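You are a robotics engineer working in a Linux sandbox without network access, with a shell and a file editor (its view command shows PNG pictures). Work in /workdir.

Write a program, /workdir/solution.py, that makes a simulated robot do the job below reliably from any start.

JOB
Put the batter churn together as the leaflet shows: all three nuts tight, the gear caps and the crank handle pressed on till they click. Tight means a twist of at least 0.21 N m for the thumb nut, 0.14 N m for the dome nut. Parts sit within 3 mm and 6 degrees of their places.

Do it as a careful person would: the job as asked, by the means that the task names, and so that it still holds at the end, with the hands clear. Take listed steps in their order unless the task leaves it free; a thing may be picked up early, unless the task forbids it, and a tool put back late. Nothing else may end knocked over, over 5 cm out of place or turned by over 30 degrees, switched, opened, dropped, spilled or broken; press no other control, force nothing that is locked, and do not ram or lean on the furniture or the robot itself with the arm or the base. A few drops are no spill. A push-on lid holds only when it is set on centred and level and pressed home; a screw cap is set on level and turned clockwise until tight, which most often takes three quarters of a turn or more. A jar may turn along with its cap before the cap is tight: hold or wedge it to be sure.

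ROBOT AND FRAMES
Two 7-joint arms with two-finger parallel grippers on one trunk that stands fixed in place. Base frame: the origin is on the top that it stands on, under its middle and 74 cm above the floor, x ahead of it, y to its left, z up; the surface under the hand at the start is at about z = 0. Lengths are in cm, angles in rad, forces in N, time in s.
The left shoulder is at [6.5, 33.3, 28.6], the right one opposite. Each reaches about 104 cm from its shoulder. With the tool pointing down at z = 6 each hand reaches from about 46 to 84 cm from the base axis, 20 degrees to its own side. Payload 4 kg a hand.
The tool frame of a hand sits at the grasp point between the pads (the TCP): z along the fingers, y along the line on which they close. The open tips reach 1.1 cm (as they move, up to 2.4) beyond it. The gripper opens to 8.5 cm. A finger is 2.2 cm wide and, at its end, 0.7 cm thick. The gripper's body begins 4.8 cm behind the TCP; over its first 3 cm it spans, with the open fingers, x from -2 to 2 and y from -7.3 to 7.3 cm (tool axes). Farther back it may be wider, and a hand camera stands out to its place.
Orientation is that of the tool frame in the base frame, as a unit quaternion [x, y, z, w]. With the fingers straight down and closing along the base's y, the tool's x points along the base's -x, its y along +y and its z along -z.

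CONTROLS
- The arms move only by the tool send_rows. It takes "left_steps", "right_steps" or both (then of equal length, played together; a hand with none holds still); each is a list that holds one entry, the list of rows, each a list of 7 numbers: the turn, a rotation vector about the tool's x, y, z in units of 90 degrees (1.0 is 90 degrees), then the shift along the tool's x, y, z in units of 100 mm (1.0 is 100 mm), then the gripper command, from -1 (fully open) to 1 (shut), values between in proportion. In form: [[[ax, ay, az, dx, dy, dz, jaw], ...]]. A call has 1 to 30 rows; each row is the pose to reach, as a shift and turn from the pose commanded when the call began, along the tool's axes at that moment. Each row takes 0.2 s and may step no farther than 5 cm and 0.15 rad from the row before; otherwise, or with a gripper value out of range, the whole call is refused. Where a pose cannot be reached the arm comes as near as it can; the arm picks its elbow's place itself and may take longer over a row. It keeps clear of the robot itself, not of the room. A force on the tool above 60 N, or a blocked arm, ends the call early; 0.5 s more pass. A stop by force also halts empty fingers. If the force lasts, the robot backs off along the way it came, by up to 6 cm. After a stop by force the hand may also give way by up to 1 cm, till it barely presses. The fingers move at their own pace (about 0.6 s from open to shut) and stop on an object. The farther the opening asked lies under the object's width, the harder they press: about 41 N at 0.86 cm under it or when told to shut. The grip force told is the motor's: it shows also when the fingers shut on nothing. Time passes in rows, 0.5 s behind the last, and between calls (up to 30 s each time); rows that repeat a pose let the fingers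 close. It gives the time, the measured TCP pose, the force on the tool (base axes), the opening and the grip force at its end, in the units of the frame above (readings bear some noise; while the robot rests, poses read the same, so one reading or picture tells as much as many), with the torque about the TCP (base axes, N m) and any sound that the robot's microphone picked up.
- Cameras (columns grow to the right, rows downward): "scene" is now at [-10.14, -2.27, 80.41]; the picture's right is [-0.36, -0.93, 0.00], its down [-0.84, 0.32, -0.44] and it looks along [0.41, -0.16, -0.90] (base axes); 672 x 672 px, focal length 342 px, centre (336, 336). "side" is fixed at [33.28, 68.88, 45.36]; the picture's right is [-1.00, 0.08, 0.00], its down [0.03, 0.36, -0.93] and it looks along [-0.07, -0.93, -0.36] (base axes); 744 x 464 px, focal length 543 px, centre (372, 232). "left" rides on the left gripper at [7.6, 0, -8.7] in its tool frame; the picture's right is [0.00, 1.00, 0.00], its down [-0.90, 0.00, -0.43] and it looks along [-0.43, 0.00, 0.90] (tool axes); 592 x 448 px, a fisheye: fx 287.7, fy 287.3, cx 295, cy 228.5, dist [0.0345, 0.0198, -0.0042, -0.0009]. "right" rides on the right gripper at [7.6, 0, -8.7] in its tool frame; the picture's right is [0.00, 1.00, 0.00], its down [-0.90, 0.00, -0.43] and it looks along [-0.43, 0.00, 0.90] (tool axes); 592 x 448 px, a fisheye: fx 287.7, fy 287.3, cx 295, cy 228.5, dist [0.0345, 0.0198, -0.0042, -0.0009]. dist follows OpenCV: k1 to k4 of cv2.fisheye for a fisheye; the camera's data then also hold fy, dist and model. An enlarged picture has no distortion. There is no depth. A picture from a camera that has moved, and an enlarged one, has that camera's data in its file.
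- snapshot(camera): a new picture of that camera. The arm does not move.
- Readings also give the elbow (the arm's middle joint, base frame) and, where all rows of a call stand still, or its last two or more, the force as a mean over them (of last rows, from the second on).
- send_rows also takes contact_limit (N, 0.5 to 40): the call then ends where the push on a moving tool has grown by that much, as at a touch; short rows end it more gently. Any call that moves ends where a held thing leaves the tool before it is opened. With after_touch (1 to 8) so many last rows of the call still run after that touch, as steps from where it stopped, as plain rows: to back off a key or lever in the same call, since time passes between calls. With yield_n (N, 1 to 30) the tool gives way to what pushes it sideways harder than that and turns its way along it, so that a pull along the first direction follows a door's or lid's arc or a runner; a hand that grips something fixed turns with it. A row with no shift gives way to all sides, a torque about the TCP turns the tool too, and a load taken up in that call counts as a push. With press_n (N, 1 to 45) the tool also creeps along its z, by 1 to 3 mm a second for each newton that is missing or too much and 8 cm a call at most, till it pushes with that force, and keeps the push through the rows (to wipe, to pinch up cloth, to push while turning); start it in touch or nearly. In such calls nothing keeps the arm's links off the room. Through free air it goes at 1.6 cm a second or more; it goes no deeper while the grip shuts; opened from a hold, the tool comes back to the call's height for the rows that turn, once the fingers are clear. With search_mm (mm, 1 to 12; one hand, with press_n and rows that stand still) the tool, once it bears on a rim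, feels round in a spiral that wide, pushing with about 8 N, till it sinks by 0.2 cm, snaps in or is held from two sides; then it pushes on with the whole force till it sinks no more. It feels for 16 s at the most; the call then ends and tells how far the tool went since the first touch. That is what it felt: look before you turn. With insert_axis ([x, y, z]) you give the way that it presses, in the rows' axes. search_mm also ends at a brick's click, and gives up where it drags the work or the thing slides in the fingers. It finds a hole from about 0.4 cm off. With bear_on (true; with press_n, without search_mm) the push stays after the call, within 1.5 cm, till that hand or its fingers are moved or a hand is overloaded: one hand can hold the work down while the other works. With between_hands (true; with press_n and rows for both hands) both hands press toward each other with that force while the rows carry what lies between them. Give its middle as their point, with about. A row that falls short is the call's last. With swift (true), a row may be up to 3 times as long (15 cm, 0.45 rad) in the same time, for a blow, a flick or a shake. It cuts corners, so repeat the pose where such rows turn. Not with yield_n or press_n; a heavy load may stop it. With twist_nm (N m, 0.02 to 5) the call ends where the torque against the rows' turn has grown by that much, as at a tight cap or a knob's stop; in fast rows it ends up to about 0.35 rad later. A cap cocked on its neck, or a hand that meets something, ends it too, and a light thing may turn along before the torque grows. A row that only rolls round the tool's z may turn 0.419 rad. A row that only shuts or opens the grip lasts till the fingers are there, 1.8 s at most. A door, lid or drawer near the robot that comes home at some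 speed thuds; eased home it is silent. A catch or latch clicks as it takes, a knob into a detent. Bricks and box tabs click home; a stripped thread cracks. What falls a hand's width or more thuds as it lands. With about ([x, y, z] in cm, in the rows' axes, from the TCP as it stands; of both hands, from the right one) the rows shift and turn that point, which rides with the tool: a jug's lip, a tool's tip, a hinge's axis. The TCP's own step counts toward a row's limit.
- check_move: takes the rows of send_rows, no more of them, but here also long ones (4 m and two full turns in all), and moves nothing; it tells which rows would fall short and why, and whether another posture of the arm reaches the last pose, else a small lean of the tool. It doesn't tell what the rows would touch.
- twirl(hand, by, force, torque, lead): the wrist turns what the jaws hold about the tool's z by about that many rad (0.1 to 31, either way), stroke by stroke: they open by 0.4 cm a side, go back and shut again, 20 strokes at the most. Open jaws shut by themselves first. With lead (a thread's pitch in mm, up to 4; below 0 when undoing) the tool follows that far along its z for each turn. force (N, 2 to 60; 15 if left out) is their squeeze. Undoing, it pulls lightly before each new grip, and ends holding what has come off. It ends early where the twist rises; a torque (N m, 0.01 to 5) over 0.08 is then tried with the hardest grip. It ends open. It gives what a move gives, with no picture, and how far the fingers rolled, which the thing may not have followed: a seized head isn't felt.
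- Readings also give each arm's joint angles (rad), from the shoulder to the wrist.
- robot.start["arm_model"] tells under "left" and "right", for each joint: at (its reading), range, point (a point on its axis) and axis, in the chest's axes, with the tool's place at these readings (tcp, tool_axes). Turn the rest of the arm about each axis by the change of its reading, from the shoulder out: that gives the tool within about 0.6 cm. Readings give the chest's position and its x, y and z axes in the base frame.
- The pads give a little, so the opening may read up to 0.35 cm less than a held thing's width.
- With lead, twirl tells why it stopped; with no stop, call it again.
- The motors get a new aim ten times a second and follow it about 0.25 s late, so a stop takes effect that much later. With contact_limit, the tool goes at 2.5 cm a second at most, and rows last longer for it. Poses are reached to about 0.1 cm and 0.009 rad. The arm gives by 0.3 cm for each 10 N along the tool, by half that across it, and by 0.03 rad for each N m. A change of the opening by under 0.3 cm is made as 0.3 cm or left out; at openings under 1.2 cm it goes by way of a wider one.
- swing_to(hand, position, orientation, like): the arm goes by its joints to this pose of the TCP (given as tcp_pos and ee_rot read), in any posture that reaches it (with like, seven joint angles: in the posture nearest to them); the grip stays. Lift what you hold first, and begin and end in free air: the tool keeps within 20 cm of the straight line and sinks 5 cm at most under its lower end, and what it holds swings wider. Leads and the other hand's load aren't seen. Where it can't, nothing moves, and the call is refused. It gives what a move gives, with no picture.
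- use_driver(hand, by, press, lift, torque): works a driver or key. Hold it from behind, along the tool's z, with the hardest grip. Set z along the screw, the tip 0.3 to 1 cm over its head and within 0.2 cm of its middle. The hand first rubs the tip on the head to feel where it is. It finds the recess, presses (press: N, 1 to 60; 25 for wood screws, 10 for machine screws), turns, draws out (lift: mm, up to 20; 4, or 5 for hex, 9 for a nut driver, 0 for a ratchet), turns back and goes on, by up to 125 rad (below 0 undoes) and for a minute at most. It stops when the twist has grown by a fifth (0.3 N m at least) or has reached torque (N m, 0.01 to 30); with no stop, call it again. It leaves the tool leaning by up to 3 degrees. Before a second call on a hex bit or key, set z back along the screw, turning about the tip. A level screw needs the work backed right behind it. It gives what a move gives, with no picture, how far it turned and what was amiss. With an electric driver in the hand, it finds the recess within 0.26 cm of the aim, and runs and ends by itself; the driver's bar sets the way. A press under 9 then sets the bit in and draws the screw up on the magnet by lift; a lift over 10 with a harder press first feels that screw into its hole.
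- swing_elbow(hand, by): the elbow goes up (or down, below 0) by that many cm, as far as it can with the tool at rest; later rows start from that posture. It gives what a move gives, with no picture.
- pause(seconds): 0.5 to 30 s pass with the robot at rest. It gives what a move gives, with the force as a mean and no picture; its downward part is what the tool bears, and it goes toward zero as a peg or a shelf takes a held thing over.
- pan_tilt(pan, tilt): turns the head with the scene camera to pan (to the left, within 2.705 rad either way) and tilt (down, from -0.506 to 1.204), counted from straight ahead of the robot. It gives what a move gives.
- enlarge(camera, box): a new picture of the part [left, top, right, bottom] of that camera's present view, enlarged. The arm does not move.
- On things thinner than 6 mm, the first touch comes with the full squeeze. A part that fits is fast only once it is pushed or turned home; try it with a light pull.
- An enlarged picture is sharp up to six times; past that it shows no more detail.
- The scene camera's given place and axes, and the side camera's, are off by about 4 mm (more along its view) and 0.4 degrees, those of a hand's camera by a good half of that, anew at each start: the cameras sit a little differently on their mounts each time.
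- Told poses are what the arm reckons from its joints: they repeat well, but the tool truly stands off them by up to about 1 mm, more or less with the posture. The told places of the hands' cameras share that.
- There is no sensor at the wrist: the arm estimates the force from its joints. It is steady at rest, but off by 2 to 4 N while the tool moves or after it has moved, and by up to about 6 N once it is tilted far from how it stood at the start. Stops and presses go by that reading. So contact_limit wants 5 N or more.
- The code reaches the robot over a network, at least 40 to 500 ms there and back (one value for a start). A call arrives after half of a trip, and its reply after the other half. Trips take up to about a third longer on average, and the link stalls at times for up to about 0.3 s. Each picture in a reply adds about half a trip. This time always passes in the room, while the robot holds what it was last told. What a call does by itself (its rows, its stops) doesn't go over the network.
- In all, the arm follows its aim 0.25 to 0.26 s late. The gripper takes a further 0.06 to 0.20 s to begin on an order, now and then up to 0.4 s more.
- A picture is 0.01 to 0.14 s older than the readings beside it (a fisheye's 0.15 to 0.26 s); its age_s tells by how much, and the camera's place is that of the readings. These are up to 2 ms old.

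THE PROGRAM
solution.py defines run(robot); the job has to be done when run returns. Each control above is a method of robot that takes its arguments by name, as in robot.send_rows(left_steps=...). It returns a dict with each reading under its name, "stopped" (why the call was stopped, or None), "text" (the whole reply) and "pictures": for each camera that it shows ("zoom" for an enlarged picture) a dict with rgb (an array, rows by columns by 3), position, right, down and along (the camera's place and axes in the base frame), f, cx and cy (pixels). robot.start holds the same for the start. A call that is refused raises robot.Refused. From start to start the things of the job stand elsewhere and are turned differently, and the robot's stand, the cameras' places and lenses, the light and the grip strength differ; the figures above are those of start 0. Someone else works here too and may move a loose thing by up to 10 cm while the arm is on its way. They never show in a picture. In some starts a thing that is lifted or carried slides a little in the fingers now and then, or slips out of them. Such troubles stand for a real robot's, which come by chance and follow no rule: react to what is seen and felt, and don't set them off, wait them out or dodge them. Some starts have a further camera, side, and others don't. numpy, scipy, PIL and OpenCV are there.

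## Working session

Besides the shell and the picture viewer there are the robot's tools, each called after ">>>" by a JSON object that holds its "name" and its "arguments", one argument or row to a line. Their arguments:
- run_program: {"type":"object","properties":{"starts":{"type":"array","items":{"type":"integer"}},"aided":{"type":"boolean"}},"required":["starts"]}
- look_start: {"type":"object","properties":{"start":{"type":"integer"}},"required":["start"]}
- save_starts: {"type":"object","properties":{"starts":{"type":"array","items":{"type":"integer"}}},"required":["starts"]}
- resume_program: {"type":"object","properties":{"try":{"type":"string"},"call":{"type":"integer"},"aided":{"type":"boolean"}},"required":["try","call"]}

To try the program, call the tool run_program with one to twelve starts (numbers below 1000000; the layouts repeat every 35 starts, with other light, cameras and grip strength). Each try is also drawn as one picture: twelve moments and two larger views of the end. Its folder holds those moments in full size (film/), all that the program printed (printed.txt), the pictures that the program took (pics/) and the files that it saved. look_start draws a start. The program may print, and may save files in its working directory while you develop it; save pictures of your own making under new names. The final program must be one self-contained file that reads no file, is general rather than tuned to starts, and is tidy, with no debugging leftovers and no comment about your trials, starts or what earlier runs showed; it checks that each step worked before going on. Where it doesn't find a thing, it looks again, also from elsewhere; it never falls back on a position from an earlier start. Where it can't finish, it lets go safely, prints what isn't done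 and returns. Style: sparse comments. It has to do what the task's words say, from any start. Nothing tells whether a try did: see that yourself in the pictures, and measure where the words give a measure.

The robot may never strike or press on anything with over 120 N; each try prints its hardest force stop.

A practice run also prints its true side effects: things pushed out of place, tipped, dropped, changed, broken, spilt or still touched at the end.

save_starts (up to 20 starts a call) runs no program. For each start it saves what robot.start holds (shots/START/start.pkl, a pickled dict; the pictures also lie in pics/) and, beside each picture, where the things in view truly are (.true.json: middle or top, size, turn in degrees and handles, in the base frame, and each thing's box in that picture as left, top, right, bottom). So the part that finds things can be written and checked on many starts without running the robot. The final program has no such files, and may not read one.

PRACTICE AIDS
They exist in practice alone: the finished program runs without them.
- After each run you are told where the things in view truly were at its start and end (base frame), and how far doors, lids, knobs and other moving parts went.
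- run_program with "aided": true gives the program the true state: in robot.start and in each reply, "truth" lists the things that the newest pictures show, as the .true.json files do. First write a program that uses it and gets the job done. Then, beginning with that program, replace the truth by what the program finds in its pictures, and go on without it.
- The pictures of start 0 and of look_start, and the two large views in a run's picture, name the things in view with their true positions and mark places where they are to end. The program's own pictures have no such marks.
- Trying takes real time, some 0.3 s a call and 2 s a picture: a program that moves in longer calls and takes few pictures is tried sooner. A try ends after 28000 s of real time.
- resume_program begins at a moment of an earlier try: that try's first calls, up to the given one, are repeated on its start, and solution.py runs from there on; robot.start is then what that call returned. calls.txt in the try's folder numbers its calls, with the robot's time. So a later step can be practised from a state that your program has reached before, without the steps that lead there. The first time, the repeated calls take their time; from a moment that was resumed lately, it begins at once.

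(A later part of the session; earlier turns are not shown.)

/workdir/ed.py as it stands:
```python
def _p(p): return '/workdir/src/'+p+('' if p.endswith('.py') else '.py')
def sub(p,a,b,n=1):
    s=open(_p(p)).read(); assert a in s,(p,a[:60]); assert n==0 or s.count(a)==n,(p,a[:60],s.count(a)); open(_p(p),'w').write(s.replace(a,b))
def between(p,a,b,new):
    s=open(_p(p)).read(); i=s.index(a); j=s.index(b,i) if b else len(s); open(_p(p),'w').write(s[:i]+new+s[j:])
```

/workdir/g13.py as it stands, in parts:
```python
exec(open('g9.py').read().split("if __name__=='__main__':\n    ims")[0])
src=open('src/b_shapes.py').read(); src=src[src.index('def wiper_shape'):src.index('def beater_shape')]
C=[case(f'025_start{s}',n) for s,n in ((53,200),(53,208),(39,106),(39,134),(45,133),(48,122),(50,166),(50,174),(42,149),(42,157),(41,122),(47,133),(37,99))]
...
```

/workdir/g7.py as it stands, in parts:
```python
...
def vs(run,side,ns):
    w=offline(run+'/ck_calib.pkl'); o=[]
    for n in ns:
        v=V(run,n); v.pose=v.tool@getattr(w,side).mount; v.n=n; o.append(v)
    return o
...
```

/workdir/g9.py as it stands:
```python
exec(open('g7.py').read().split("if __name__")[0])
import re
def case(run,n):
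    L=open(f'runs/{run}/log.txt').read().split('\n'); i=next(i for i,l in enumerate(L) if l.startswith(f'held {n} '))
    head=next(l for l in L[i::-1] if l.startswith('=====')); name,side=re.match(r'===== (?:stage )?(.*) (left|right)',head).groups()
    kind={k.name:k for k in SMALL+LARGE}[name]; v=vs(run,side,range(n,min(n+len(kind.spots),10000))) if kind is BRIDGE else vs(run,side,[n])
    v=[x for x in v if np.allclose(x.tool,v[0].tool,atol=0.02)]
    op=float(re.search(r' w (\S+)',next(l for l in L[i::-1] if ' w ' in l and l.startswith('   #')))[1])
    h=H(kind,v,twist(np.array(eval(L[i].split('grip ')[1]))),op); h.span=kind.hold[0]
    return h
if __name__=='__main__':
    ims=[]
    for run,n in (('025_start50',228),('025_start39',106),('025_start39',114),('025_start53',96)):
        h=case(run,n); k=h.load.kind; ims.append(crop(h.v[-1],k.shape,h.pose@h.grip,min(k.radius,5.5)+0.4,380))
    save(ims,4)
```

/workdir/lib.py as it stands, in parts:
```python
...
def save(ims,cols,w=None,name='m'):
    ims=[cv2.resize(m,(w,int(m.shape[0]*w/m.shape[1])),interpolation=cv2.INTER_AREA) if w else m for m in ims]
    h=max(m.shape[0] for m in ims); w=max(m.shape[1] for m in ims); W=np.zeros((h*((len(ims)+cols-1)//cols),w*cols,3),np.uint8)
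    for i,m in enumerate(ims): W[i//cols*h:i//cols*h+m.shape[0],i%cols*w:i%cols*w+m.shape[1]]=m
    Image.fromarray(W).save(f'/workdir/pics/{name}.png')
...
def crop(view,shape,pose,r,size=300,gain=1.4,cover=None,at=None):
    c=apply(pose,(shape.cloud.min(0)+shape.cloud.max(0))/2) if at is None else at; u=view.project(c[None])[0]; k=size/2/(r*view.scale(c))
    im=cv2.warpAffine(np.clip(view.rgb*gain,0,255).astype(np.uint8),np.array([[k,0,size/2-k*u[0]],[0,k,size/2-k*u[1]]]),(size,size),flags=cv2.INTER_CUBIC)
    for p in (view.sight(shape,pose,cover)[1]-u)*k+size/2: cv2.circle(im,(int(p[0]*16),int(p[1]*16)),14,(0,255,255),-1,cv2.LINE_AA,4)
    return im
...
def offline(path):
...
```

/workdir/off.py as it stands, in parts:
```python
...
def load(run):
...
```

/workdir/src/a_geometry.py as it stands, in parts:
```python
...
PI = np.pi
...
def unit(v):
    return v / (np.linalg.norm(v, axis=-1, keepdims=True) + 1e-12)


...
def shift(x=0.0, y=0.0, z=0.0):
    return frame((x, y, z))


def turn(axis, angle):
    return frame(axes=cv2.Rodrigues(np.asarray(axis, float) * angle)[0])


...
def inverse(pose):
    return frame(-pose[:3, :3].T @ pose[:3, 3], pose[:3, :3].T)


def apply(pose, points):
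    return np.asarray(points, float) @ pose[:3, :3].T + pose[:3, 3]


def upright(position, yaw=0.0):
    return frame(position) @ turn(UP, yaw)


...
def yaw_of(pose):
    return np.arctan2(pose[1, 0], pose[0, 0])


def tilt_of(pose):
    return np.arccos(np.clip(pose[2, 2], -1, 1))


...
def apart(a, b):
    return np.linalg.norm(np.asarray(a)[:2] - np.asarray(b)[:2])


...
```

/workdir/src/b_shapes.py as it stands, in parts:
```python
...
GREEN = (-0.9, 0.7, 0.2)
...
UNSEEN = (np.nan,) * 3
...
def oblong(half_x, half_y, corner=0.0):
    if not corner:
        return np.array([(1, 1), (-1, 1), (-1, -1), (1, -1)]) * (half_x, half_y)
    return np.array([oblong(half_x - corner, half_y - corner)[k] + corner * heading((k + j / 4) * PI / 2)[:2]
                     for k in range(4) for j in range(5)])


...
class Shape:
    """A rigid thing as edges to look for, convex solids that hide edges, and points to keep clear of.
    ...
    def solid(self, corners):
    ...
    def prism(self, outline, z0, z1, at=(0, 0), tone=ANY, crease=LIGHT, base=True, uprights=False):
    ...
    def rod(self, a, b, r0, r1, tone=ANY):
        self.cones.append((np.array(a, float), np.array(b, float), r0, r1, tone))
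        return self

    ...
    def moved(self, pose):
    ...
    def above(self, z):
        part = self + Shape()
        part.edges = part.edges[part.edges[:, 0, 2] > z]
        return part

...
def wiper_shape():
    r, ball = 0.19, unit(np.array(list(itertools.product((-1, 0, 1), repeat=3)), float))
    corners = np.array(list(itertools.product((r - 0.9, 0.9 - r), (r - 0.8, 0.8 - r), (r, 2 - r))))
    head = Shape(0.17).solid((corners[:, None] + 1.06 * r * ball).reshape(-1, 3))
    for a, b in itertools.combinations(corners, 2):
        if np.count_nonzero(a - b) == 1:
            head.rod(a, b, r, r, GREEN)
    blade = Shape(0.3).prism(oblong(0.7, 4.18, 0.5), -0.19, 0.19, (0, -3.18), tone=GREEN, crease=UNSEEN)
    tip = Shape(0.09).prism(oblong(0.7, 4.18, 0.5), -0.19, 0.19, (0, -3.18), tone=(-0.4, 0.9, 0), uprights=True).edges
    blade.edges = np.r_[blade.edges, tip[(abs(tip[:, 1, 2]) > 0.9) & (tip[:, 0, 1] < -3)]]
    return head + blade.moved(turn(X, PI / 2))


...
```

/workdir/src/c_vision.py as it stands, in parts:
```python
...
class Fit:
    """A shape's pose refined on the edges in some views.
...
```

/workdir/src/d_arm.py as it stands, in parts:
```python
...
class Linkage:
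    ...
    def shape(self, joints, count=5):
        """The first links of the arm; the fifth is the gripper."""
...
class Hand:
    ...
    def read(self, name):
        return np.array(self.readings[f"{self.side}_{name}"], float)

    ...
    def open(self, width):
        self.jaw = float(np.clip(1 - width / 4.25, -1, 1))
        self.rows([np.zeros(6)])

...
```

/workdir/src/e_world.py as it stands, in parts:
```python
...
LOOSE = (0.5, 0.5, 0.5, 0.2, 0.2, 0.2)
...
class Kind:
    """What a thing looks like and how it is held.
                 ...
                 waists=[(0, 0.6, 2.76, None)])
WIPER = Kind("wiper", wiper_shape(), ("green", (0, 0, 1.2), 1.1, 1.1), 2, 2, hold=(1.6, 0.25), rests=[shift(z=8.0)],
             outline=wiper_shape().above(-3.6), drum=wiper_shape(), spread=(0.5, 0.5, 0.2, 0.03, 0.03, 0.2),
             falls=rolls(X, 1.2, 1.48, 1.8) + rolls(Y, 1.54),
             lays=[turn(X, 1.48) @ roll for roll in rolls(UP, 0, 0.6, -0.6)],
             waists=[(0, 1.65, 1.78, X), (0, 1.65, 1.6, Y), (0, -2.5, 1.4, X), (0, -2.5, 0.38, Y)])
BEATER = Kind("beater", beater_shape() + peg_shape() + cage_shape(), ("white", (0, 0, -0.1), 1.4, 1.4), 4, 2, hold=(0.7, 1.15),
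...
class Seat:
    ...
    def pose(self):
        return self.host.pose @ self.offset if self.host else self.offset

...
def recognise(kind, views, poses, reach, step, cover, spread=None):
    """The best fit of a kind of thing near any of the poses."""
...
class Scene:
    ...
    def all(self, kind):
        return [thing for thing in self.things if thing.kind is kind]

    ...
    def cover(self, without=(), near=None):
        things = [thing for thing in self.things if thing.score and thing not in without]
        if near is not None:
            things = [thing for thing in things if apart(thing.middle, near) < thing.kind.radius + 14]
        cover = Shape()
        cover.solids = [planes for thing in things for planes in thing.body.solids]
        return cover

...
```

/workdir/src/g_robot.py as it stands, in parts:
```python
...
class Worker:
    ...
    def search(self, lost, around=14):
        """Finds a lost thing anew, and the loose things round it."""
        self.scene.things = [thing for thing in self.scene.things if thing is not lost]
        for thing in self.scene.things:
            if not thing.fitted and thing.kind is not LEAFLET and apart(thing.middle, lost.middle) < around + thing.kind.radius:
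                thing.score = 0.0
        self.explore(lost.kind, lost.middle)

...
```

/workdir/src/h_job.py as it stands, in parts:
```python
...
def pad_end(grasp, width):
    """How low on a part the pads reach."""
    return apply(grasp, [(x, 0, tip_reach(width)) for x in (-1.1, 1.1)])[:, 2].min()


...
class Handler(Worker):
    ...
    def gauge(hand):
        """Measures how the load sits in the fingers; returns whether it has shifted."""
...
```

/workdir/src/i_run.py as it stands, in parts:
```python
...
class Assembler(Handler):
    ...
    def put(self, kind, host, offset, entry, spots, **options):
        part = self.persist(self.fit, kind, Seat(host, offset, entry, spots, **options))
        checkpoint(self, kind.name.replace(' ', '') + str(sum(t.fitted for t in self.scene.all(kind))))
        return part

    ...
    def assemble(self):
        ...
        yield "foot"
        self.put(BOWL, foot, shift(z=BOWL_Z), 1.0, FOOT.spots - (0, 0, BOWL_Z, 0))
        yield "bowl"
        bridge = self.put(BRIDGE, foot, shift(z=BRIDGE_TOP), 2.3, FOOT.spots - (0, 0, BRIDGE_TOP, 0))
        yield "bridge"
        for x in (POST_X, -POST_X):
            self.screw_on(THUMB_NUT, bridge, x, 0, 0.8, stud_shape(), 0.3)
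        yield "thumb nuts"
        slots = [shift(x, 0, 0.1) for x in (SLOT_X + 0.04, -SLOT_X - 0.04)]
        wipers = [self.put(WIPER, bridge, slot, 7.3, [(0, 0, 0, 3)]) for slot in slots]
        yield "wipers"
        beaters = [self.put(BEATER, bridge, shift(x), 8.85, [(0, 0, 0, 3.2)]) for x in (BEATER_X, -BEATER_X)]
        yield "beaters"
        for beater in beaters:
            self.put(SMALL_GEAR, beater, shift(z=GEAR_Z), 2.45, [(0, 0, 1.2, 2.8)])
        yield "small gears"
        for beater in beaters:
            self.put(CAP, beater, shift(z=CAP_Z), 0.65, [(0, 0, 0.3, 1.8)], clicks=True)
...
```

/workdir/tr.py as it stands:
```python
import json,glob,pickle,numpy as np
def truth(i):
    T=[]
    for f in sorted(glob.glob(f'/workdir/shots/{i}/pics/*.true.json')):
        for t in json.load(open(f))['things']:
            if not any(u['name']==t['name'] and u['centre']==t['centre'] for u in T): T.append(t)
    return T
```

```bash
cd /workdir; cat > r7.py <<'E'
from g9 import *
for run in sorted(glob.glob('runs/029*')):
    run=run[5:]; L=open(f'runs/{run}/log.txt').read().split('\n'); w=offline(run+'/ck_calib.pkl')
    T=[l for l in open(f'runs/{run}/truth.txt') if 'wiper' in l]
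    for i,l in enumerate(L):
        if not l.startswith('===== wiper'): continue
        side=l.split()[2]; j=next(j for j in range(i+1,len(L)) if L[j].startswith(('near','=====','TROUBLE')))
        if not L[j].startswith('near'): continue
        far=[x for x in L[i:j] if x.startswith('far')][-1]; v=vs(run,side,[int(far.split()[2]),int(L[j].split()[1])])
        pos=np.array(list(map(float,re.search(r'\[(.*)\]',L[j])[1].split())))
        th=min(w.scene.all(WIPER),key=lambda t:apart(t.pose[:3,3],pos)); cover=w.scene.cover([th]+w.scene.all(WIPER),th.middle)
        if apart(th.pose[:3,3],pos)>2: continue
        p=recognise(WIPER,v[:1],[th.pose],1.2,0.2,cover).pose
        a=Fit(WIPER.shape,v,p,LOOSE,0.3,cover)
        out=[]
        for z in (8.0,):
            prior=upright((*a.pose[:2,3],z),yaw_of(a.pose))
            for sz in (0.03,0.01):
                b=Fit(WIPER.shape,v,p,(0.5,0.5,sz,0.03,0.03,0.2),0.3,cover,prior); out+=[round(b.score,2),b.pose[:3,3],round(tilt_of(b.pose),3)]
        print(run,round(a.score,2),a.pose[:3,3],round(tilt_of(a.pose),3),'|',*out)
E
python r7.py; grep -h wiper runs/029_start107/truth.txt | head -5; python -c "
from lib import *
print(WIPER.shape.cloud.min(0),WIPER.shape.cloud.max(0))
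import json
for s in (0,1,2):
    for f in glob.glob(f'shots/{s}/pics/*scene*.true.json'):
        d=json.load(open(f)); d=d if isinstance(d,list) else d.get('things',d)
        print([t for t in d if 'wiper' in t['name']])
"
```

```text
029_start106 0.68 [ 41.82 -19.83   7.91] 0.011 | 0.64 [ 41.83 -19.82   7.97] 0.013 0.61 [ 41.83 -19.82   8.  ] 0.013
029_start106 0.67 [ 41.56 -25.28   7.96] 0.007 | 0.66 [ 41.56 -25.28   7.98] 0.007 0.65 [ 41.56 -25.27   8.  ] 0.007
029_start107 0.58 [ 47.22 -33.48   7.95] 0.03 | 0.53 [ 47.23 -33.51   7.99] 0.009 0.51 [ 47.23 -33.52   8.  ] 0.007
029_start107 0.46 [ 46.03 -28.16   7.91] 0.012 | 0.43 [ 46.03 -28.16   7.97] 0.014 0.4 [ 46.03 -28.16   8.  ] 0.014
029_start108 0.51 [ 46.39 -59.49   7.86] 0.026 | 0.45 [ 46.38 -59.47   8.01] 0.006 0.45 [ 46.38 -59.47   8.  ] 0.005
029_start108 0.57 [ 46.37 -53.95   7.93] 0.019 | 0.55 [ 46.36 -53.95   7.97] 0.016 0.52 [ 46.36 -53.95   8.  ] 0.017
029_start112 0.68 [ 46.37 -31.07   7.92] 0.008 | 0.65 [ 46.37 -31.07   7.96] 0.008 0.58 [ 46.37 -31.07   8.  ] 0.008
029_start112 0.66 [ 46.41 -25.55   7.95] 0.006 | 0.65 [ 46.41 -25.55   7.98] 0.002 0.63 [ 46.41 -25.55   8.  ] 0.002
029_start120 0.6 [ 48.47 -46.96   7.96] 0.025 | 0.55 [ 48.48 -46.99   7.99] 0.01 0.55 [ 48.48 -46.99   8.  ] 0.007
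029_start120 0.55 [ 47.74 -41.52   7.83] 0.044 | 0.44 [ 47.74 -41.51   7.97] 0.009 0.41 [ 47.75 -41.51   8.  ] 0.012
029_start30 0.72 [ 44.46 -28.06   7.87] 0.011 | 0.58 [ 44.45 -28.03   7.96] 0.014 0.55 [ 44.44 -28.05   8.  ] 0.01
029_start30 0.56 [ 44.81 -22.57   7.83] 0.011 | 0.47 [ 44.8  -22.59   7.99] 0.011 0.46 [ 44.8 -22.6   8. ] 0.012
029_start31 0.62 [ 40.21 -22.43   7.91] 0.017 | 0.6 [ 40.2  -22.4    7.97] 0.029 0.56 [ 40.21 -22.4    8.  ] 0.029
029_start31 0.54 [ 40.92 -27.84   7.86] 0.049 | 0.45 [ 40.93 -27.94   7.98] 0.01 0.45 [ 40.93 -27.95   8.  ] 0.013
029_start32 0.7 [ 41.65 -21.94   7.89] 0.005 | 0.65 [ 41.64 -21.93   7.96] 0.007 0.61 [ 41.63 -21.94   8.  ] 0.007
029_start32 0.55 [ 41.33 -27.4    7.92] 0.006 | 0.53 [ 41.33 -27.38   7.98] 0.003 0.52 [ 41.33 -27.38   8.  ] 0.004
029_start33 0.53 [ 39.31 -61.32   7.94] 0.014 | 0.53 [ 39.31 -61.34   7.98] 0.017 0.52 [ 39.31 -61.34   8.  ] 0.019
029_start33 0.56 [ 39.83 -55.87   7.9 ] 0.017 | 0.5 [ 39.84 -55.87   7.98] 0.018 0.48 [ 39.84 -55.87   8.  ] 0.019
029_start34 0.6 [ 35.88 -40.25   7.86] 0.04 | 0.49 [ 35.88 -40.33   7.97] 0.004 0.46 [ 35.87 -40.35   8.  ] 0.01
029_start34 0.56 [ 35.9  -34.84   7.83] 0.018 | 0.43 [ 35.9  -34.84   7.99] 0.018 0.43 [ 35.9  -34.84   8.  ] 0.018
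286 bowl wiper [47.2, -33.4, 10.3] -77.0 0
288 bowl wiper [47.2, -33.4, 10.2] -77.0 0
289 bowl wiper [47.1, -33.5, 16.2] -77.0 0
290 bowl wiper [39.2, 8.9, 25.2] 12.0 0
292 bowl wiper [39.2, 8.9, 25.2] 12.0 0
[-0.91 -0.81 -7.36] [0.91 0.81 2.01]
[{'name': 'bowl wiper', 'centre': [44.5, -54.1, 5.3], 'size': [1.8, 1.6, 9.4], 'yaw': -88.0, 'tilt': 0, 'foot_top_z': [0.6, 10.0], 'box': [432, 222, 444, 240]}, {'name': 'bowl wiper', 'centre': [44.7, -59.6, 5.3], 'size': [1.8, 1.6, 9.4], 'yaw': -88.0, 'tilt': 0, 'foot_top_z': [0.6, 10.0], 'box': [449, 216, 461, 234]}]
[{'name': 'bowl wiper', 'centre': [41.9, -19.8, 5.3], 'size': [1.8, 1.6, 9.4], 'yaw': -93.0, 'tilt': 0, 'foot_top_z': [0.6, 10.0], 'box': [552, 372, 575, 391]}, {'name': 'bowl wiper', 'centre': [41.6, -25.3, 5.3], 'size': [1.8, 1.6, 9.4], 'yaw': -93.0, 'tilt': 0, 'foot_top_z': [0.6, 10.0], 'box': [575, 402, 600, 420]}]
[{'name': 'bowl wiper', 'centre': [46.0, -28.2, 5.3], 'size': [1.8, 1.6, 9.4], 'yaw': -77.0, 'tilt': 0, 'foot_top_z': [0.6, 10.0], 'box': [152, 527, 174, 545]}, {'name': 'bowl wiper', 'centre': [47.2, -33.5, 5.3], 'size': [1.8, 1.6, 9.4], 'yaw': -77.0, 'tilt': 0, 'foot_top_z': [0.6, 10.0], 'box': [121, 551, 144, 571]}]
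```

```bash
cd /workdir; cat > r8.py <<'E'
from g9 import *
cases=[]
for run in sorted(glob.glob('runs/029*')):
    run=run[5:]; L=open(f'runs/{run}/log.txt').read().split('\n'); w=offline(run+'/ck_calib.pkl')
    for i,l in enumerate(L):
        if not l.startswith('===== wiper'): continue
        side=l.split()[2]; j=next(j for j in range(i+1,len(L)) if L[j].startswith(('near','=====','TROUBLE')))
        if not L[j].startswith('near'): continue
        far=[x for x in L[i:j] if x.startswith('far')][-1]; v=vs(run,side,[int(far.split()[2]),int(L[j].split()[1])])
        pos=np.array(list(map(float,re.search(r'\[(.*)\]',L[j])[1].split())))
        th=min(w.scene.all(WIPER),key=lambda t:apart(t.pose[:3,3],pos)); cover=w.scene.cover([th]+w.scene.all(WIPER),th.middle)
        if apart(th.pose[:3,3],pos)>2: continue
        p=recognise(WIPER,v[:1],[th.pose],1.2,0.2,cover).pose
        a=Fit(WIPER.shape,v,p,LOOSE,0.3,cover)
        cases.append((run,v,cover,upright((*a.pose[:2,3],8.0),yaw_of(a.pose))))
def build(p):
    r, ball = p['r'], unit(np.array(list(itertools.product((-1, 0, 1), repeat=3)), float))
    corners = np.array(list(itertools.product((r - p['x'], p['x'] - r), (r - p['y'], p['y'] - r), (r+p['z0'], p['z1'] - r))))
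    head = Shape(0.17).solid((corners[:, None] + 1.06 * r * ball).reshape(-1, 3))
    for a, b in itertools.combinations(corners, 2):
        if np.count_nonzero(a - b) == 1:
            head.rod(a, b, r, r, GREEN)
    blade = Shape(0.3).prism(oblong(p['bw'], 4.18, 0.5), -p['bt'], p['bt'], (0, -3.18), tone=GREEN, crease=UNSEEN)
    return head + blade.moved(turn(X, PI / 2))
def merit(p):
    s=build(p); return np.mean([Fit(s,v,pose,(0.2,0.2,0.01,0.004,0.004,0.05),0.15,cover).score for run,v,cover,pose in cases])
p=dict(r=.19,x=.9,y=.8,z0=0,z1=2,bw=.7,bt=.19)
if __name__=='__main__':
  best=merit(p); print(best)
  for step in (0.04,0.02,0.02,0.01):
    for k in p:
        for d in (step,-step):
            got=False
            while True:
                q=dict(p); q[k]=round(p[k]+d,3); m=merit(q)
                if m>best+0.001: best,p,got=m,q,True
                else: break
            if got: break
    print(round(best,3),p,flush=True)
  s=build(p)
  for run,v,cover,pose in cases:
    f=Fit(s,v,pose,LOOSE,0.3,cover); print(run,round(f.score,2),f.pose[:3,3],round(tilt_of(f.pose),3))
  save([crop(x,s,Fit(s,v,pose,(0.2,0.2,0.01,0.004,0.004,0.05),0.15,cover).pose,2.4,400,at=pose[:3,3],cover=cover) for run,v,cover,pose in cases[3:12:4] for x in v],2)
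E
timeout 570 python r8.py
```

```text
0.5012929989924592
0.681 {'r': 0.31, 'x': 0.9, 'y': 0.8, 'z0': -0.2, 'z1': 2, 'bw': 0.7, 'bt': 0.23}
0.69 {'r': 0.33, 'x': 0.9, 'y': 0.8, 'z0': -0.22, 'z1': 2.02, 'bw': 0.68, 'bt': 0.23}
0.69 {'r': 0.33, 'x': 0.9, 'y': 0.8, 'z0': -0.22, 'z1': 2.02, 'bw': 0.68, 'bt': 0.23}
0.69 {'r': 0.33, 'x': 0.9, 'y': 0.8, 'z0': -0.22, 'z1': 2.02, 'bw': 0.68, 'bt': 0.23}
029_start106 0.77 [ 41.82 -19.87   8.01] 0.011
029_start106 0.76 [ 41.56 -25.29   8.05] 0.007
029_start107 0.64 [ 47.23 -33.54   8.09] 0.006
029_start107 0.64 [ 46.02 -28.16   8.01] 0.009
029_start108 0.6 [ 46.38 -59.5    8.09] 0.029
029_start108 0.71 [ 46.38 -53.94   8.01] 0.013
029_start112 0.78 [ 46.36 -31.07   8.02] 0.004
029_start112 0.78 [ 46.4  -25.55   8.04] 0.008
029_start120 0.71 [ 48.48 -47.     8.11] 0.006
029_start120 0.69 [ 47.75 -41.52   8.  ] 0.008
029_start30 0.82 [ 44.44 -28.07   7.95] 0.01
029_start30 0.74 [ 44.8  -22.57   7.93] 0.005
029_start31 0.74 [ 40.2  -22.47   7.98] 0.006
029_start31 0.67 [ 40.94 -27.88   8.  ] 0.024
029_start32 0.78 [ 41.64 -21.93   8.01] 0.005
029_start32 0.74 [ 41.32 -27.4    8.03] 0.007
029_start33 0.61 [ 39.32 -61.31   7.98] 0.003
029_start33 0.71 [ 39.85 -55.86   7.99] 0.003
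029_start34 0.67 [ 35.88 -40.33   8.02] 0.006
029_start34 0.63 [ 35.91 -34.84   7.92] 0.017
```

View /workdir/pics/m.png

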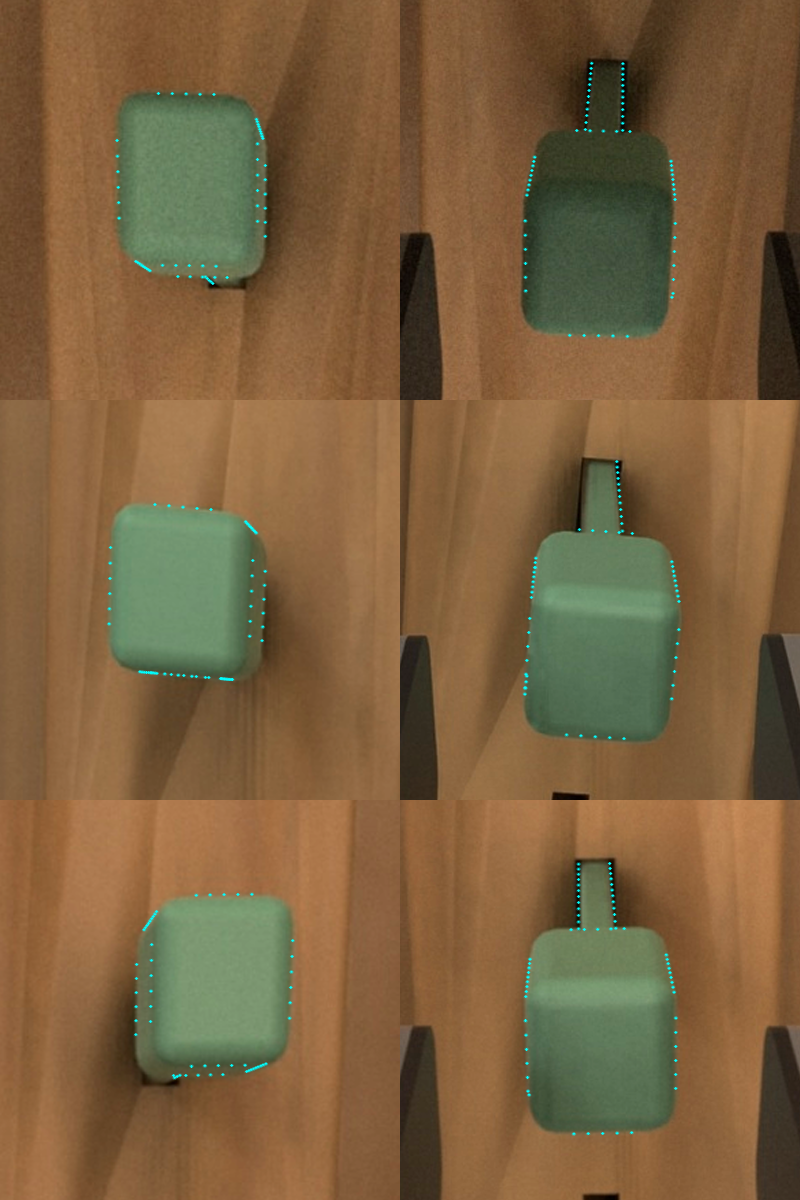

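```bash
cd /workdir; grep -n "WIPER\|wiper" src/[a-i]*.py | cut -c1-170; python - <<'E'
from ed import *
sub('b_shapes','''    r, ball = 0.19, unit(np.array(list(itertools.product((-1, 0, 1), repeat=3)), float))
    corners = np.array(list(itertools.product((r - 0.9, 0.9 - r), (r - 0.8, 0.8 - r), (r, 2 - r))))''','''    r, ball = 0.32, unit(np.array(list(itertools.product((-1, 0, 1), repeat=3)), float))
    corners = np.array(list(itertools.product((r - 0.9, 0.9 - r), (r - 0.8, 0.8 - r), (r, 2.21 - r))))''')
sub('b_shapes','(0, -3.18)','(0, -2.98)',2)
sub('e_world','''WIPER = Kind("wiper", wiper_shape(), ("green", (0, 0, 1.2), 1.1, 1.1), 2, 2, hold=(1.6, 0.25), rests=[shift(z=8.0)],
             outline=wiper_shape().above(-3.6),''','''WIPER = Kind("wiper", wiper_shape(), ("green", (0, 0, 1.4), 1.1, 1.1), 2, 2, hold=(1.6, 0.4), rests=[shift(z=7.8)],
             outline=wiper_shape().above(-3.4),''')
sub('e_world','waists=[(0, 1.65, 1.78, X), (0, 1.65, 1.6, Y), (0, -2.5, 1.4, X), (0, -2.5, 0.38, Y)])','waists=[(0, 1.75, 1.78, X), (0, 1.75, 1.6, Y), (0, -2.3, 1.4, X), (0, -2.3, 0.38, Y)])')
sub('i_run','slots = [shift(x, 0, 0.1) for x in','slots = [shift(x) for x in')
sub('i_run','self.put(WIPER, bridge, slot, 7.3,','self.put(WIPER, bridge, slot, 7.2,')
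E
cat > r9.py <<'E'
from g9 import *
G2=dict(globals())
def dbg(*a): global last; last=a
G2["dbg"]=dbg; exec(open("src/h_job.py").read(),G2); Hd=G2["Handler"]
for run in sorted(glob.glob('runs/029*'))[:7]:
    run=run[5:]
    for l in open(f'runs/{run}/log.txt'):
        if not l.startswith('held'): continue
        n=int(l.split()[1]); h=case(run,n)
        if h.load.kind is not WIPER: continue
        h.grip=h.grip@shift(z=-0.12); Hd.gauge(h)
        print(run,n,l.split('grip')[0].split(' ',2)[2][:26],'|',*last[2:5],round(pad_end(inverse(h.grip),1.6),2))
E
python r9.py
```

```text
src/b_shapes.py:231:def wiper_shape():
src/e_world.py:100:WIPER = Kind("wiper", wiper_shape(), ("green", (0, 0, 1.2), 1.1, 1.1), 2, 2, hold=(1.6, 0.25), rests=[shift(z=8.0)],
src/e_world.py:101:             outline=wiper_shape().above(-3.6), drum=wiper_shape(), spread=(0.5, 0.5, 0.2, 0.03, 0.03, 0.2),
src/e_world.py:127:SMALL = (WIPER, CRANK, THUMB_NUT, LARGE_GEAR, SMALL_GEAR, HANDLE, CAP, DOME_NUT, BEATER)
src/e_world.py:279:        for rest, floor in itertools.product(rests, floors if kind in SMALL and rests is not WIPER.rests else [0.0]):
src/e_world.py:348:        """Finds the rack from a wiper that stands in it, and with it the other wiper."""
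src/e_world.py:349:        poses = [upright(wiper.pose[:3, 3] * (1, 1, 0), yaw_of(wiper.pose) + flip + swing) @ shift(-slot)
src/e_world.py:350:                 for wiper in self.loose(WIPER) for flip in (0, PI) for swing in (-0.1, 0, 0.1) for slot in (4.85, 10.35)]
src/e_world.py:368:                    close_up = hand.look(patch[:3, 3], kind.radius * (1.5 if kind is WIPER in self.upset else 1) + 3)
src/e_world.py:376:            if kind is WIPER and self.lacks(RACK):
src/h_job.py:207:        elif kind in (BEATER, WIPER):
src/i_run.py:53:    def square_up(self, wiper, seat):
src/i_run.py:54:        """Sees that a wiper stands square in its slot; shutting the fingers on it sets it right."""
src/i_run.py:56:            plan = self.grip_plan(wiper, WIPER.usual)
src/i_run.py:58:            squared = matched(seat.pose, wiper.pose, 2)
src/i_run.py:59:            askew, wiper.pose = abs(yaw_of(inverse(squared) @ wiper.pose)), squared
src/i_run.py:66:        raise Trouble("a wiper stays askew")
src/i_run.py:152:        wipers = [self.put(WIPER, bridge, slot, 7.3, [(0, 0, 0, 3)]) for slot in slots]
src/i_run.py:153:        yield "wipers"
src/i_run.py:161:        for wiper, slot in zip(wipers, slots):
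src/i_run.py:162:            self.persist(self.square_up, wiper, Seat(bridge, slot))
src/i_run.py:183:STEPS = ["foot", "bowl", "bridge", "thumb nuts", "wipers", "beaters", "small gears", "gear caps", "large gear",
029_start106 103 71/26 78/47 78/44 8/1 1 [  | 73/18 79/44 79/43 10/4 1 [-0.13 -0.06 -0.    0.03 -0.07  0.02] 0.35
029_start106 104 80/63 83/67 83/65 70/50 0  | 73/46 75/52 75/51 9/3 0 [ 0.    0.08 -0.   -0.    0.   -0.01] 0.31
029_start106 111 74/29 88/70 87/70 13/1 1 [ | 80/51 84/64 85/67 14/4 1 [ 0.04 -0.02  0.02  0.01 -0.06  0.04] 0.35
029_start106 112 69/42 85/68 85/68 23/13 1  | 75/58 86/67 86/67 12/4 1 [ 0.06 -0.05  0.01 -0.    0.03  0.31] 0.3
029_start107 106 61/0 76/49 76/48 7/2 1 [ 0 | 62/15 70/34 71/56 8/4 2 [-0.82  0.04 -4.75 -0.02  0.72  0.04] -0.2
029_start107 107 62/52 77/64 76/64 32/22 1  | 45/34 53/40 70/55 14/5 2 [ 1.16 -0.25 -0.91 -0.05 -0.06 -0.31] 0.22
029_start107 114 68/40 71/48 79/63 13/4 2 [ | 65/30 75/62 74/0 12/3 1 [-0.28 -0.03 -0.02  0.06 -0.11  0.03] 0.34
029_start107 134 75/46 80/60 79/58 74/59 1  | 82/62 83/66 83/64 14/1 0 [-0.03 -0.14 -0.    0.   -0.   -0.01] 0.35
029_start107 135 78/54 81/63 81/63 18/5 1 [ | 82/66 83/68 84/68 13/2 0 [ 0.02  0.02  0.   -0.01  0.01 -0.01] 0.31
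029_start108 133 60/3 73/41 74/41 11/6 1 [  | 63/15 73/39 74/39 12/6 1 [ 0.05  0.08  0.01 -0.06 -0.12  0.01] 0.33
029_start108 134 55/23 68/57 67/54 27/16 1  | 52/27 54/36 48/36 25/22 1 [ 0.31 -0.08  0.01  0.02 -0.   -0.03] 0.23
029_start108 141 55/22 75/60 75/60 16/6 1 [ | 59/48 76/61 66/48 13/3 1 [ 0.08  0.15  0.01  0.12 -0.07  0.05] 0.32
029_start108 142 65/24 73/45 74/49 12/4 1 [ | 75/41 78/45 78/42 10/3 0 [ 0.02 -0.05  0.    0.    0.    0.  ] 0.3
029_start112 120 81/69 83/71 84/71 54/44 0  | 77/58 83/70 82/69 16/7 1 [-0.04 -0.15 -0.    0.03  0.07 -0.02] 0.33
029_start112 121 49/8 68/57 69/58 24/15 1 [ | 39/2 55/44 80/65 20/14 2 [-0.37 -0.06  2.31 -0.07  0.06 -0.53] 0.52
029_start112 128 79/59 77/57 79/63 14/4 0 [ | 83/69 84/71 84/70 13/6 0 [ 0.02 -0.14  0.    0.   -0.   -0.01] 0.34
029_start112 129 76/37 80/55 86/68 76/53 2  | 79/47 85/65 86/72 15/4 1 [ 0.26  0.04  0.03  0.01 -0.06  0.03] 0.31
029_start120 144 60/0 73/41 71/21 10/4 1 [  | 53/8 65/38 68/12 10/4 1 [ 0.18  0.26  0.   -0.06  0.29  0.05] 0.35
029_start120 145 68/54 75/64 77/65 41/26 1  | 69/57 74/63 74/63 39/24 1 [ 0.08 -0.01  0.    0.05  0.04  0.01] 0.3
029_start120 152 43/34 73/57 73/57 12/2 1 [ | 50/41 68/51 74/0 11/4 1 [ 0.01  0.1  -0.01  0.12 -0.28  0.05] 0.34
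029_start120 153 73/48 77/55 79/56 27/5 1 [ | 73/50 80/65 82/65 19/4 1 [ 0.31  0.12  0.    0.01 -0.05 -0.01] 0.27
029_start30 135 69/45 85/69 84/68 12/2 1 [ | 65/27 81/59 84/66 11/6 1 [-0.07 -0.12  0.01  0.1  -0.09 -0.06] 0.38
029_start30 136 66/56 71/60 72/61 16/9 0 [ | 68/57 74/63 74/62 17/11 1 [-0.1  -0.05 -0.01 -0.05  0.05 -0.04] 0.34
029_start30 143 58/36 78/56 79/58 14/1 1 [ | 57/34 84/65 84/65 8/3 1 [-0.16 -0.26 -0.    0.12  0.11  0.13] 0.41
029_start30 144 70/40 80/61 77/53 74/55 1  | 82/63 84/66 84/66 16/5 0 [ 0.   -0.    0.   -0.01 -0.   -0.04] 0.39
029_start31 113 60/3 75/45 75/42 67/36 1 [ | 68/14 76/42 76/43 9/6 1 [ 0.03 -0.25 -0.   -0.05  0.28 -0.02] 0.38
029_start31 114 78/62 80/64 79/63 80/64 0  | 64/49 67/53 66/53 46/35 0 [ 0.   -0.17 -0.    0.01  0.    0.03] 0.34
029_start31 121 63/28 74/63 82/69 20/7 1 [ | 52/20 64/53 71/32 16/7 1 [-0.48 -0.01 -0.02  0.09  0.41 -0.01] 0.37
029_start31 122 81/64 84/70 87/72 19/7 1 [ | 74/51 79/65 80/60 23/16 1 [ 0.18  0.09  0.   -0.    0.03  0.06] 0.38
```

```bash
cd /workdir; cat > r10.py <<'E'
from g9 import *
G2=dict(globals())
def dbg(*a): global last; last=a
G2["dbg"]=dbg; exec(open("src/h_job.py").read(),G2); Hd=G2["Handler"]
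ims=[]
for run,n in (('029_start107',106),('029_start112',121),('029_start108',134)):
        h=case(run,n)
        h.grip=h.grip@shift(z=-0.12); g0=h.grip; Hd.gauge(h)
        ims+=[crop(h.v[0],WIPER.shape,h.pose@g,3.6,480,at=apply(h.pose@g0,(0,0,-1.5)),gain=1.7) for g in (g0,h.grip)]
save(ims[::2]+ims[1::2],3)
E
python r10.py; grep -n "SLIDE\|wiper" runs/029_start112/log.txt | head; grep wiper runs/029_start112/truth.txt | head -12
```

```text
39:vantage 1 left [32.7  -0.7  28.05] lacking ['wiper', 'dome nut']
44:  small wiper [ 49.2 -31.3] 0.65 87 0.01 0.26
45:  small wiper [ 49.2 -24.4] 0.47 83 0.02 0.34
47:vantage 2 right [ 32.72 -24.69  27.99] lacking ['wiper']
50:vantage 3 left [34.87 52.77 28.  ] lacking ['wiper']
53:  small wiper [ 48.  -29.5] 0.52 78 0.01 0.34
54:  small wiper [ 48.  -36.7] 0.58 80 0.01 0.43
89: R wiper [ 46.2 -25.3   5.2] 0.52 err [-0.21  0.3  -0.09] tilt 1/0 yaw 95/-90.0
90: R wiper [ 46.1 -30.7   5.2] 0.58 err [-0.26  0.35 -0.12] tilt 0/0 yaw 93/-90.0
107:vantage 1 left [32.72 41.29 28.  ] lacking ['wiper']
307 bowl wiper [46.4, -31.1, 10.2] -90.0 0
309 bowl wiper [46.4, -31.1, 10.2] -90.0 0
310 bowl wiper [46.4, -31.2, 16.2] -90.0 0
311 bowl wiper [39.9, 10.8, 25.0] 175.0 0
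313 bowl wiper [39.9, 10.8, 25.0] 175.0 0
314 bowl wiper [39.9, 10.8, 25.0] 175.0 0
315 bowl wiper [39.9, 10.8, 25.0] 175.0 0
316 bowl wiper [32.8, 3.9, 16.6] 175.0 0
318 bowl wiper [32.8, 4.0, 16.6] 175.0 0
319 bowl wiper [36.1, 3.9, 16.5] 174.0 0
320 bowl wiper [36.2, 3.9, 16.3] 175.0 0
321 bowl wiper [36.2, 3.9, 14.8] 175.0 0
```

View /workdir/pics/m.png

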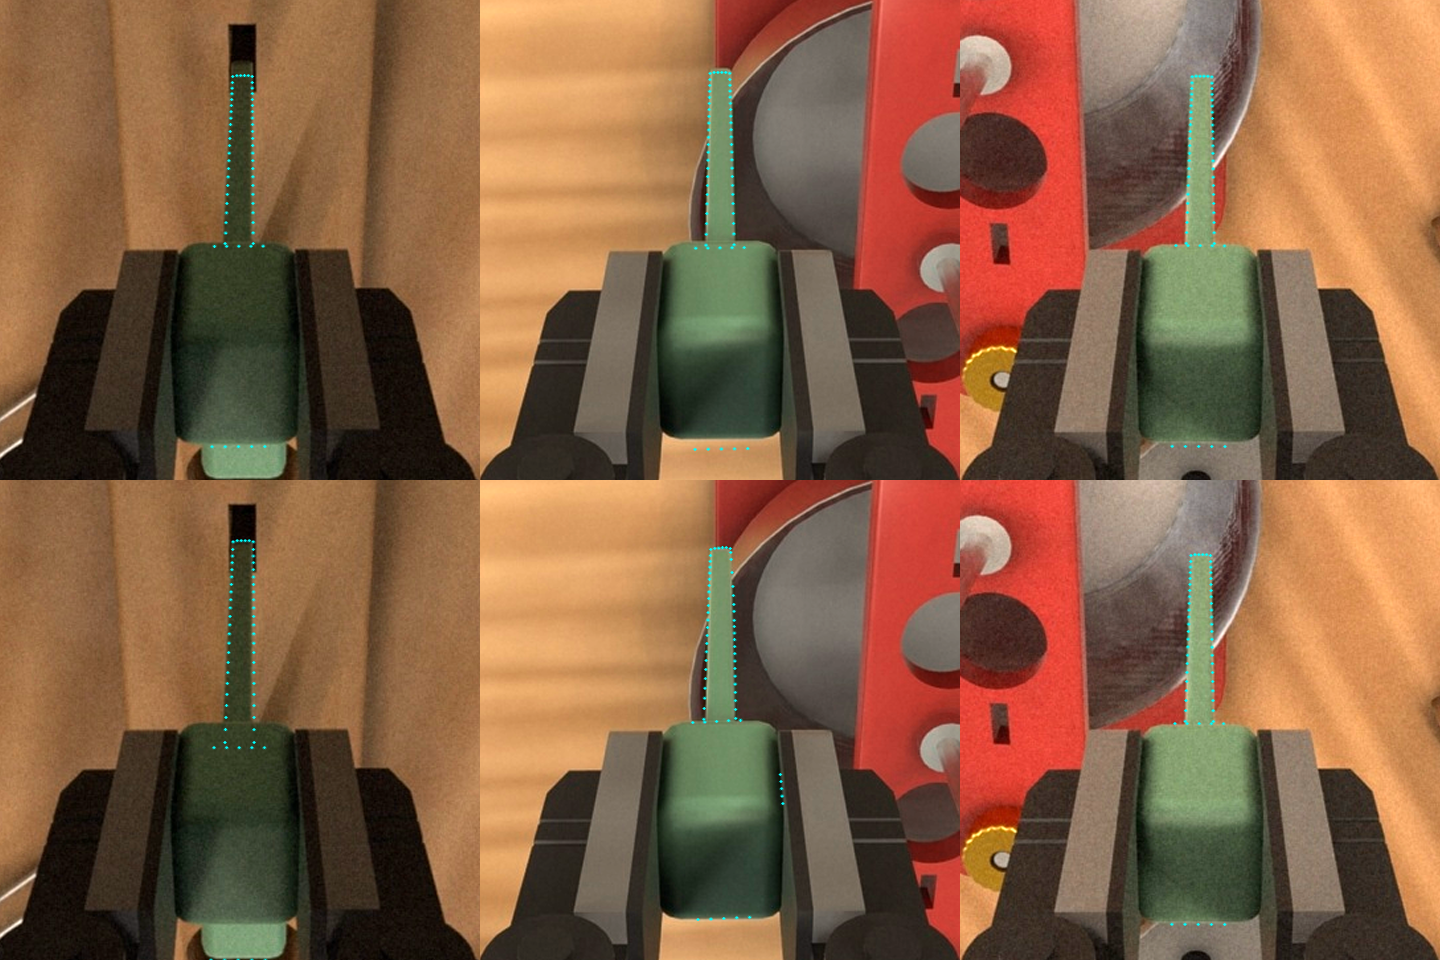

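```bash
cd /workdir; python - <<'E'
from ed import *
sub('b_shapes','    return head + blade.moved(turn(X, PI / 2))','    return Shape(0.08) + head + blade.moved(turn(X, PI / 2))')
E
sed -i 's/\[:7\]/[int(sys.argv[1])::2]/; s/^G2=dict/import sys\nG2=dict/' r9.py; (OMP_NUM_THREADS=1 python r9.py 0 > /tmp/a0.txt 2>&1 &  OMP_NUM_THREADS=1 python r9.py 1 > /tmp/a1.txt 2>&1; wait); cat /tmp/a0.txt /tmp/a1.txt | cut -c10-
```

```text
106 103 71/26 78/47 78/44 8/1 1 [  | 66/28 72/43 72/43 16/9 1 [-0.12 -0.04  0.    0.03 -0.07  0.02] 0.35
106 104 80/63 83/67 83/65 70/50 0  | 68/46 69/49 71/53 18/7 0 [-0.01  0.08 -0.   -0.    0.   -0.01] 0.31
106 111 74/29 88/70 87/70 13/1 1 [ | 77/56 81/65 84/69 25/8 1 [ 0.06 -0.01  0.04  0.01 -0.06  0.04] 0.35
106 112 69/42 85/68 85/68 23/13 1  | 75/61 82/68 83/68 23/10 1 [ 0.06 -0.04  0.02  0.    0.03  0.29] 0.31
108 133 60/3 73/41 74/41 11/6 1 [  | 59/22 67/36 67/36 16/10 1 [ 0.08  0.1   0.01 -0.06 -0.13 -0.01] 0.33
108 134 55/23 68/57 67/54 27/16 1  | 47/26 52/37 68/0 31/25 1 [ 0.35 -0.09  0.03  0.02 -0.01 -0.02] 0.23
108 141 55/22 75/60 75/60 16/6 1 [ | 62/52 77/65 43/0 25/7 1 [ 0.05  0.2   0.02  0.13 -0.07  0.02] 0.32
108 142 65/24 73/45 74/49 12/4 1 [ | 69/39 71/43 75/60 18/5 2 [-1.03 -0.01  1.9   0.02  0.03 -0.04] 0.51
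120 144 60/0 73/41 71/21 10/4 1 [  | 46/11 59/34 61/50 21/15 2 [-0.95  0.17 -3.76 -0.07  0.62  0.05] -0.06
120 145 68/54 75/64 77/65 41/26 1  | 70/59 74/64 74/64 44/26 1 [ 0.09 -0.03  0.02  0.05  0.04  0.04] 0.3
120 152 43/34 73/57 73/57 12/2 1 [ | 54/47 73/59 78/0 31/21 1 [ 0.01  0.2  -0.02  0.14 -0.28 -0.06] 0.34
120 153 73/48 77/55 79/56 27/5 1 [ | 72/59 79/67 80/67 24/5 1 [ 0.3   0.12 -0.    0.01 -0.05 -0.01] 0.27
31 113 60/3 75/45 75/42 67/36 1 [ | 61/23 68/39 67/46 13/8 1 [ 0.03 -0.25 -0.   -0.05  0.28 -0.02] 0.38
31 114 78/62 80/64 79/63 80/64 0  | 62/50 65/54 64/53 50/42 0 [-0.01 -0.18 -0.    0.01  0.    0.04] 0.34
31 121 63/28 74/63 82/69 20/7 1 [ | 49/26 73/62 72/62 27/12 1 [-0.51 -0.27 -0.01  0.06  0.42 -0.08] 0.37
31 122 81/64 84/70 87/72 19/7 1 [ | 72/56 76/65 78/63 29/21 1 [ 0.16  0.07  0.01 -0.    0.03  0.1 ] 0.38
33 173 58/0 81/69 82/69 13/3 1 [  | 62/38 73/61 77/66 22/11 1 [ 0.28  0.08 -0.01  0.02  0.07  0.04] 0.35
33 174 78/48 82/61 85/69 74/54 1  | 75/50 76/52 82/66 23/11 0 [ 0.01 -0.07  0.01  0.01 -0.   -0.03] 0.3
33 181 59/32 76/61 75/61 15/4 1 [ | 36/4 68/57 74/61 28/9 1 [-0.68  0.22 -0.02  0.05 -0.03  0.02] 0.4
33 182 58/14 72/53 79/67 23/19 2  | 69/59 71/61 77/63 28/17 0 [ 0.02 -0.04  0.   -0.    0.01  0.  ] 0.36
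107 106 61/0 76/49 76/48 7/2 1 [ 0 | 54/15 62/30 65/49 15/9 2 [-0.82  0.05 -4.75 -0.02  0.72  0.03] -0.2
107 107 62/52 77/64 76/64 32/22 1  | 46/36 55/44 65/52 24/9 2 [ 1.56 -0.25 -1.36 -0.05 -0.09 -0.29] 0.17
107 114 68/40 71/48 79/63 13/4 2 [ | 66/50 74/63 81/59 22/7 1 [-0.25 -0.02 -0.04  0.07 -0.11  0.03] 0.33
107 134 75/46 80/60 79/58 74/59 1  | 81/68 82/68 82/70 37/25 0 [-0.04 -0.13 -0.01  0.   -0.   -0.01] 0.35
107 135 78/54 81/63 81/63 18/5 1 [ | 81/70 83/70 82/70 26/5 0 [ 0.01  0.02  0.   -0.01  0.01 -0.01] 0.31
112 120 81/69 83/71 84/71 54/44 0  | 78/67 82/71 82/71 23/9 1 [-0.05 -0.18  0.01  0.03  0.07  0.03] 0.33
112 121 49/8 68/57 69/58 24/15 1 [ | 32/2 57/48 73/60 29/17 2 [-0.35 -0.09  2.3  -0.08  0.06 -0.5 ] 0.52
112 128 79/59 77/57 79/63 14/4 0 [ | 82/71 82/72 81/70 21/3 0 [ 0.03 -0.14  0.01  0.   -0.   -0.01] 0.34
112 129 76/37 80/55 86/68 76/53 2  | 74/50 82/66 86/74 70/49 1 [ 0.25  0.02  0.05  0.01 -0.07  0.05] 0.31
30 135 69/45 85/69 84/68 12/2 1 [ | 62/38 76/57 82/67 19/5 1 [-0.08 -0.1   0.03  0.1  -0.09 -0.08] 0.38
30 136 66/56 71/60 72/61 16/9 0 [ | 70/60 75/65 74/64 24/15 1 [-0.09 -0.06 -0.01 -0.05  0.05 -0.04] 0.34
30 143 58/36 78/56 79/58 14/1 1 [ | 60/50 83/68 83/67 17/3 1 [-0.18 -0.27 -0.    0.12  0.11  0.13] 0.41
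30 144 70/40 80/61 77/53 74/55 1  | 79/65 82/69 82/69 26/9 0 [ 0.   -0.    0.   -0.01 -0.   -0.04] 0.39
32 97 72/37 75/42 75/41 73/39 1  | 66/30 69/38 69/49 16/10 1 [-0.08 -0.27 -0.01  0.03  0.06 -0.12] 0.43
32 98 55/13 73/62 74/63 21/10 1  | 59/46 62/53 62/53 27/16 1 [-0.21  0.02 -0.01  0.    0.07 -0.03] 0.4
32 105 80/63 83/69 81/67 13/5 1 [ | 80/69 82/69 80/68 20/2 0 [-0.02 -0.16 -0.    0.   -0.   -0.01] 0.36
32 106 80/64 73/49 81/66 31/21 0  | 60/30 63/39 66/45 22/15 1 [ 0.29 -0.03  0.02 -0.03 -0.05  0.09] 0.33
34 114 61/25 73/45 74/26 8/3 1 [  | 49/20 61/36 61/37 16/8 1 [-0.29 -0.01 -0.01  0.13  0.26  0.05] 0.37
34 115 78/59 81/61 86/70 19/7 0 [ | 69/51 77/61 77/61 21/8 1 [-0.04 -0.14 -0.01 -0.04  0.07  0.18] 0.35
34 122 58/23 75/56 78/59 13/4 1 [ | 45/17 80/66 79/65 24/11 1 [-0.55  0.1  -0.02  0.12 -0.1   0.1 ] 0.36
34 123 63/34 69/47 71/49 25/20 1  | 56/36 60/42 59/42 24/17 1 [ 0.33  0.01  0.02 -0.02 -0.03  0.1 ] 0.33
```

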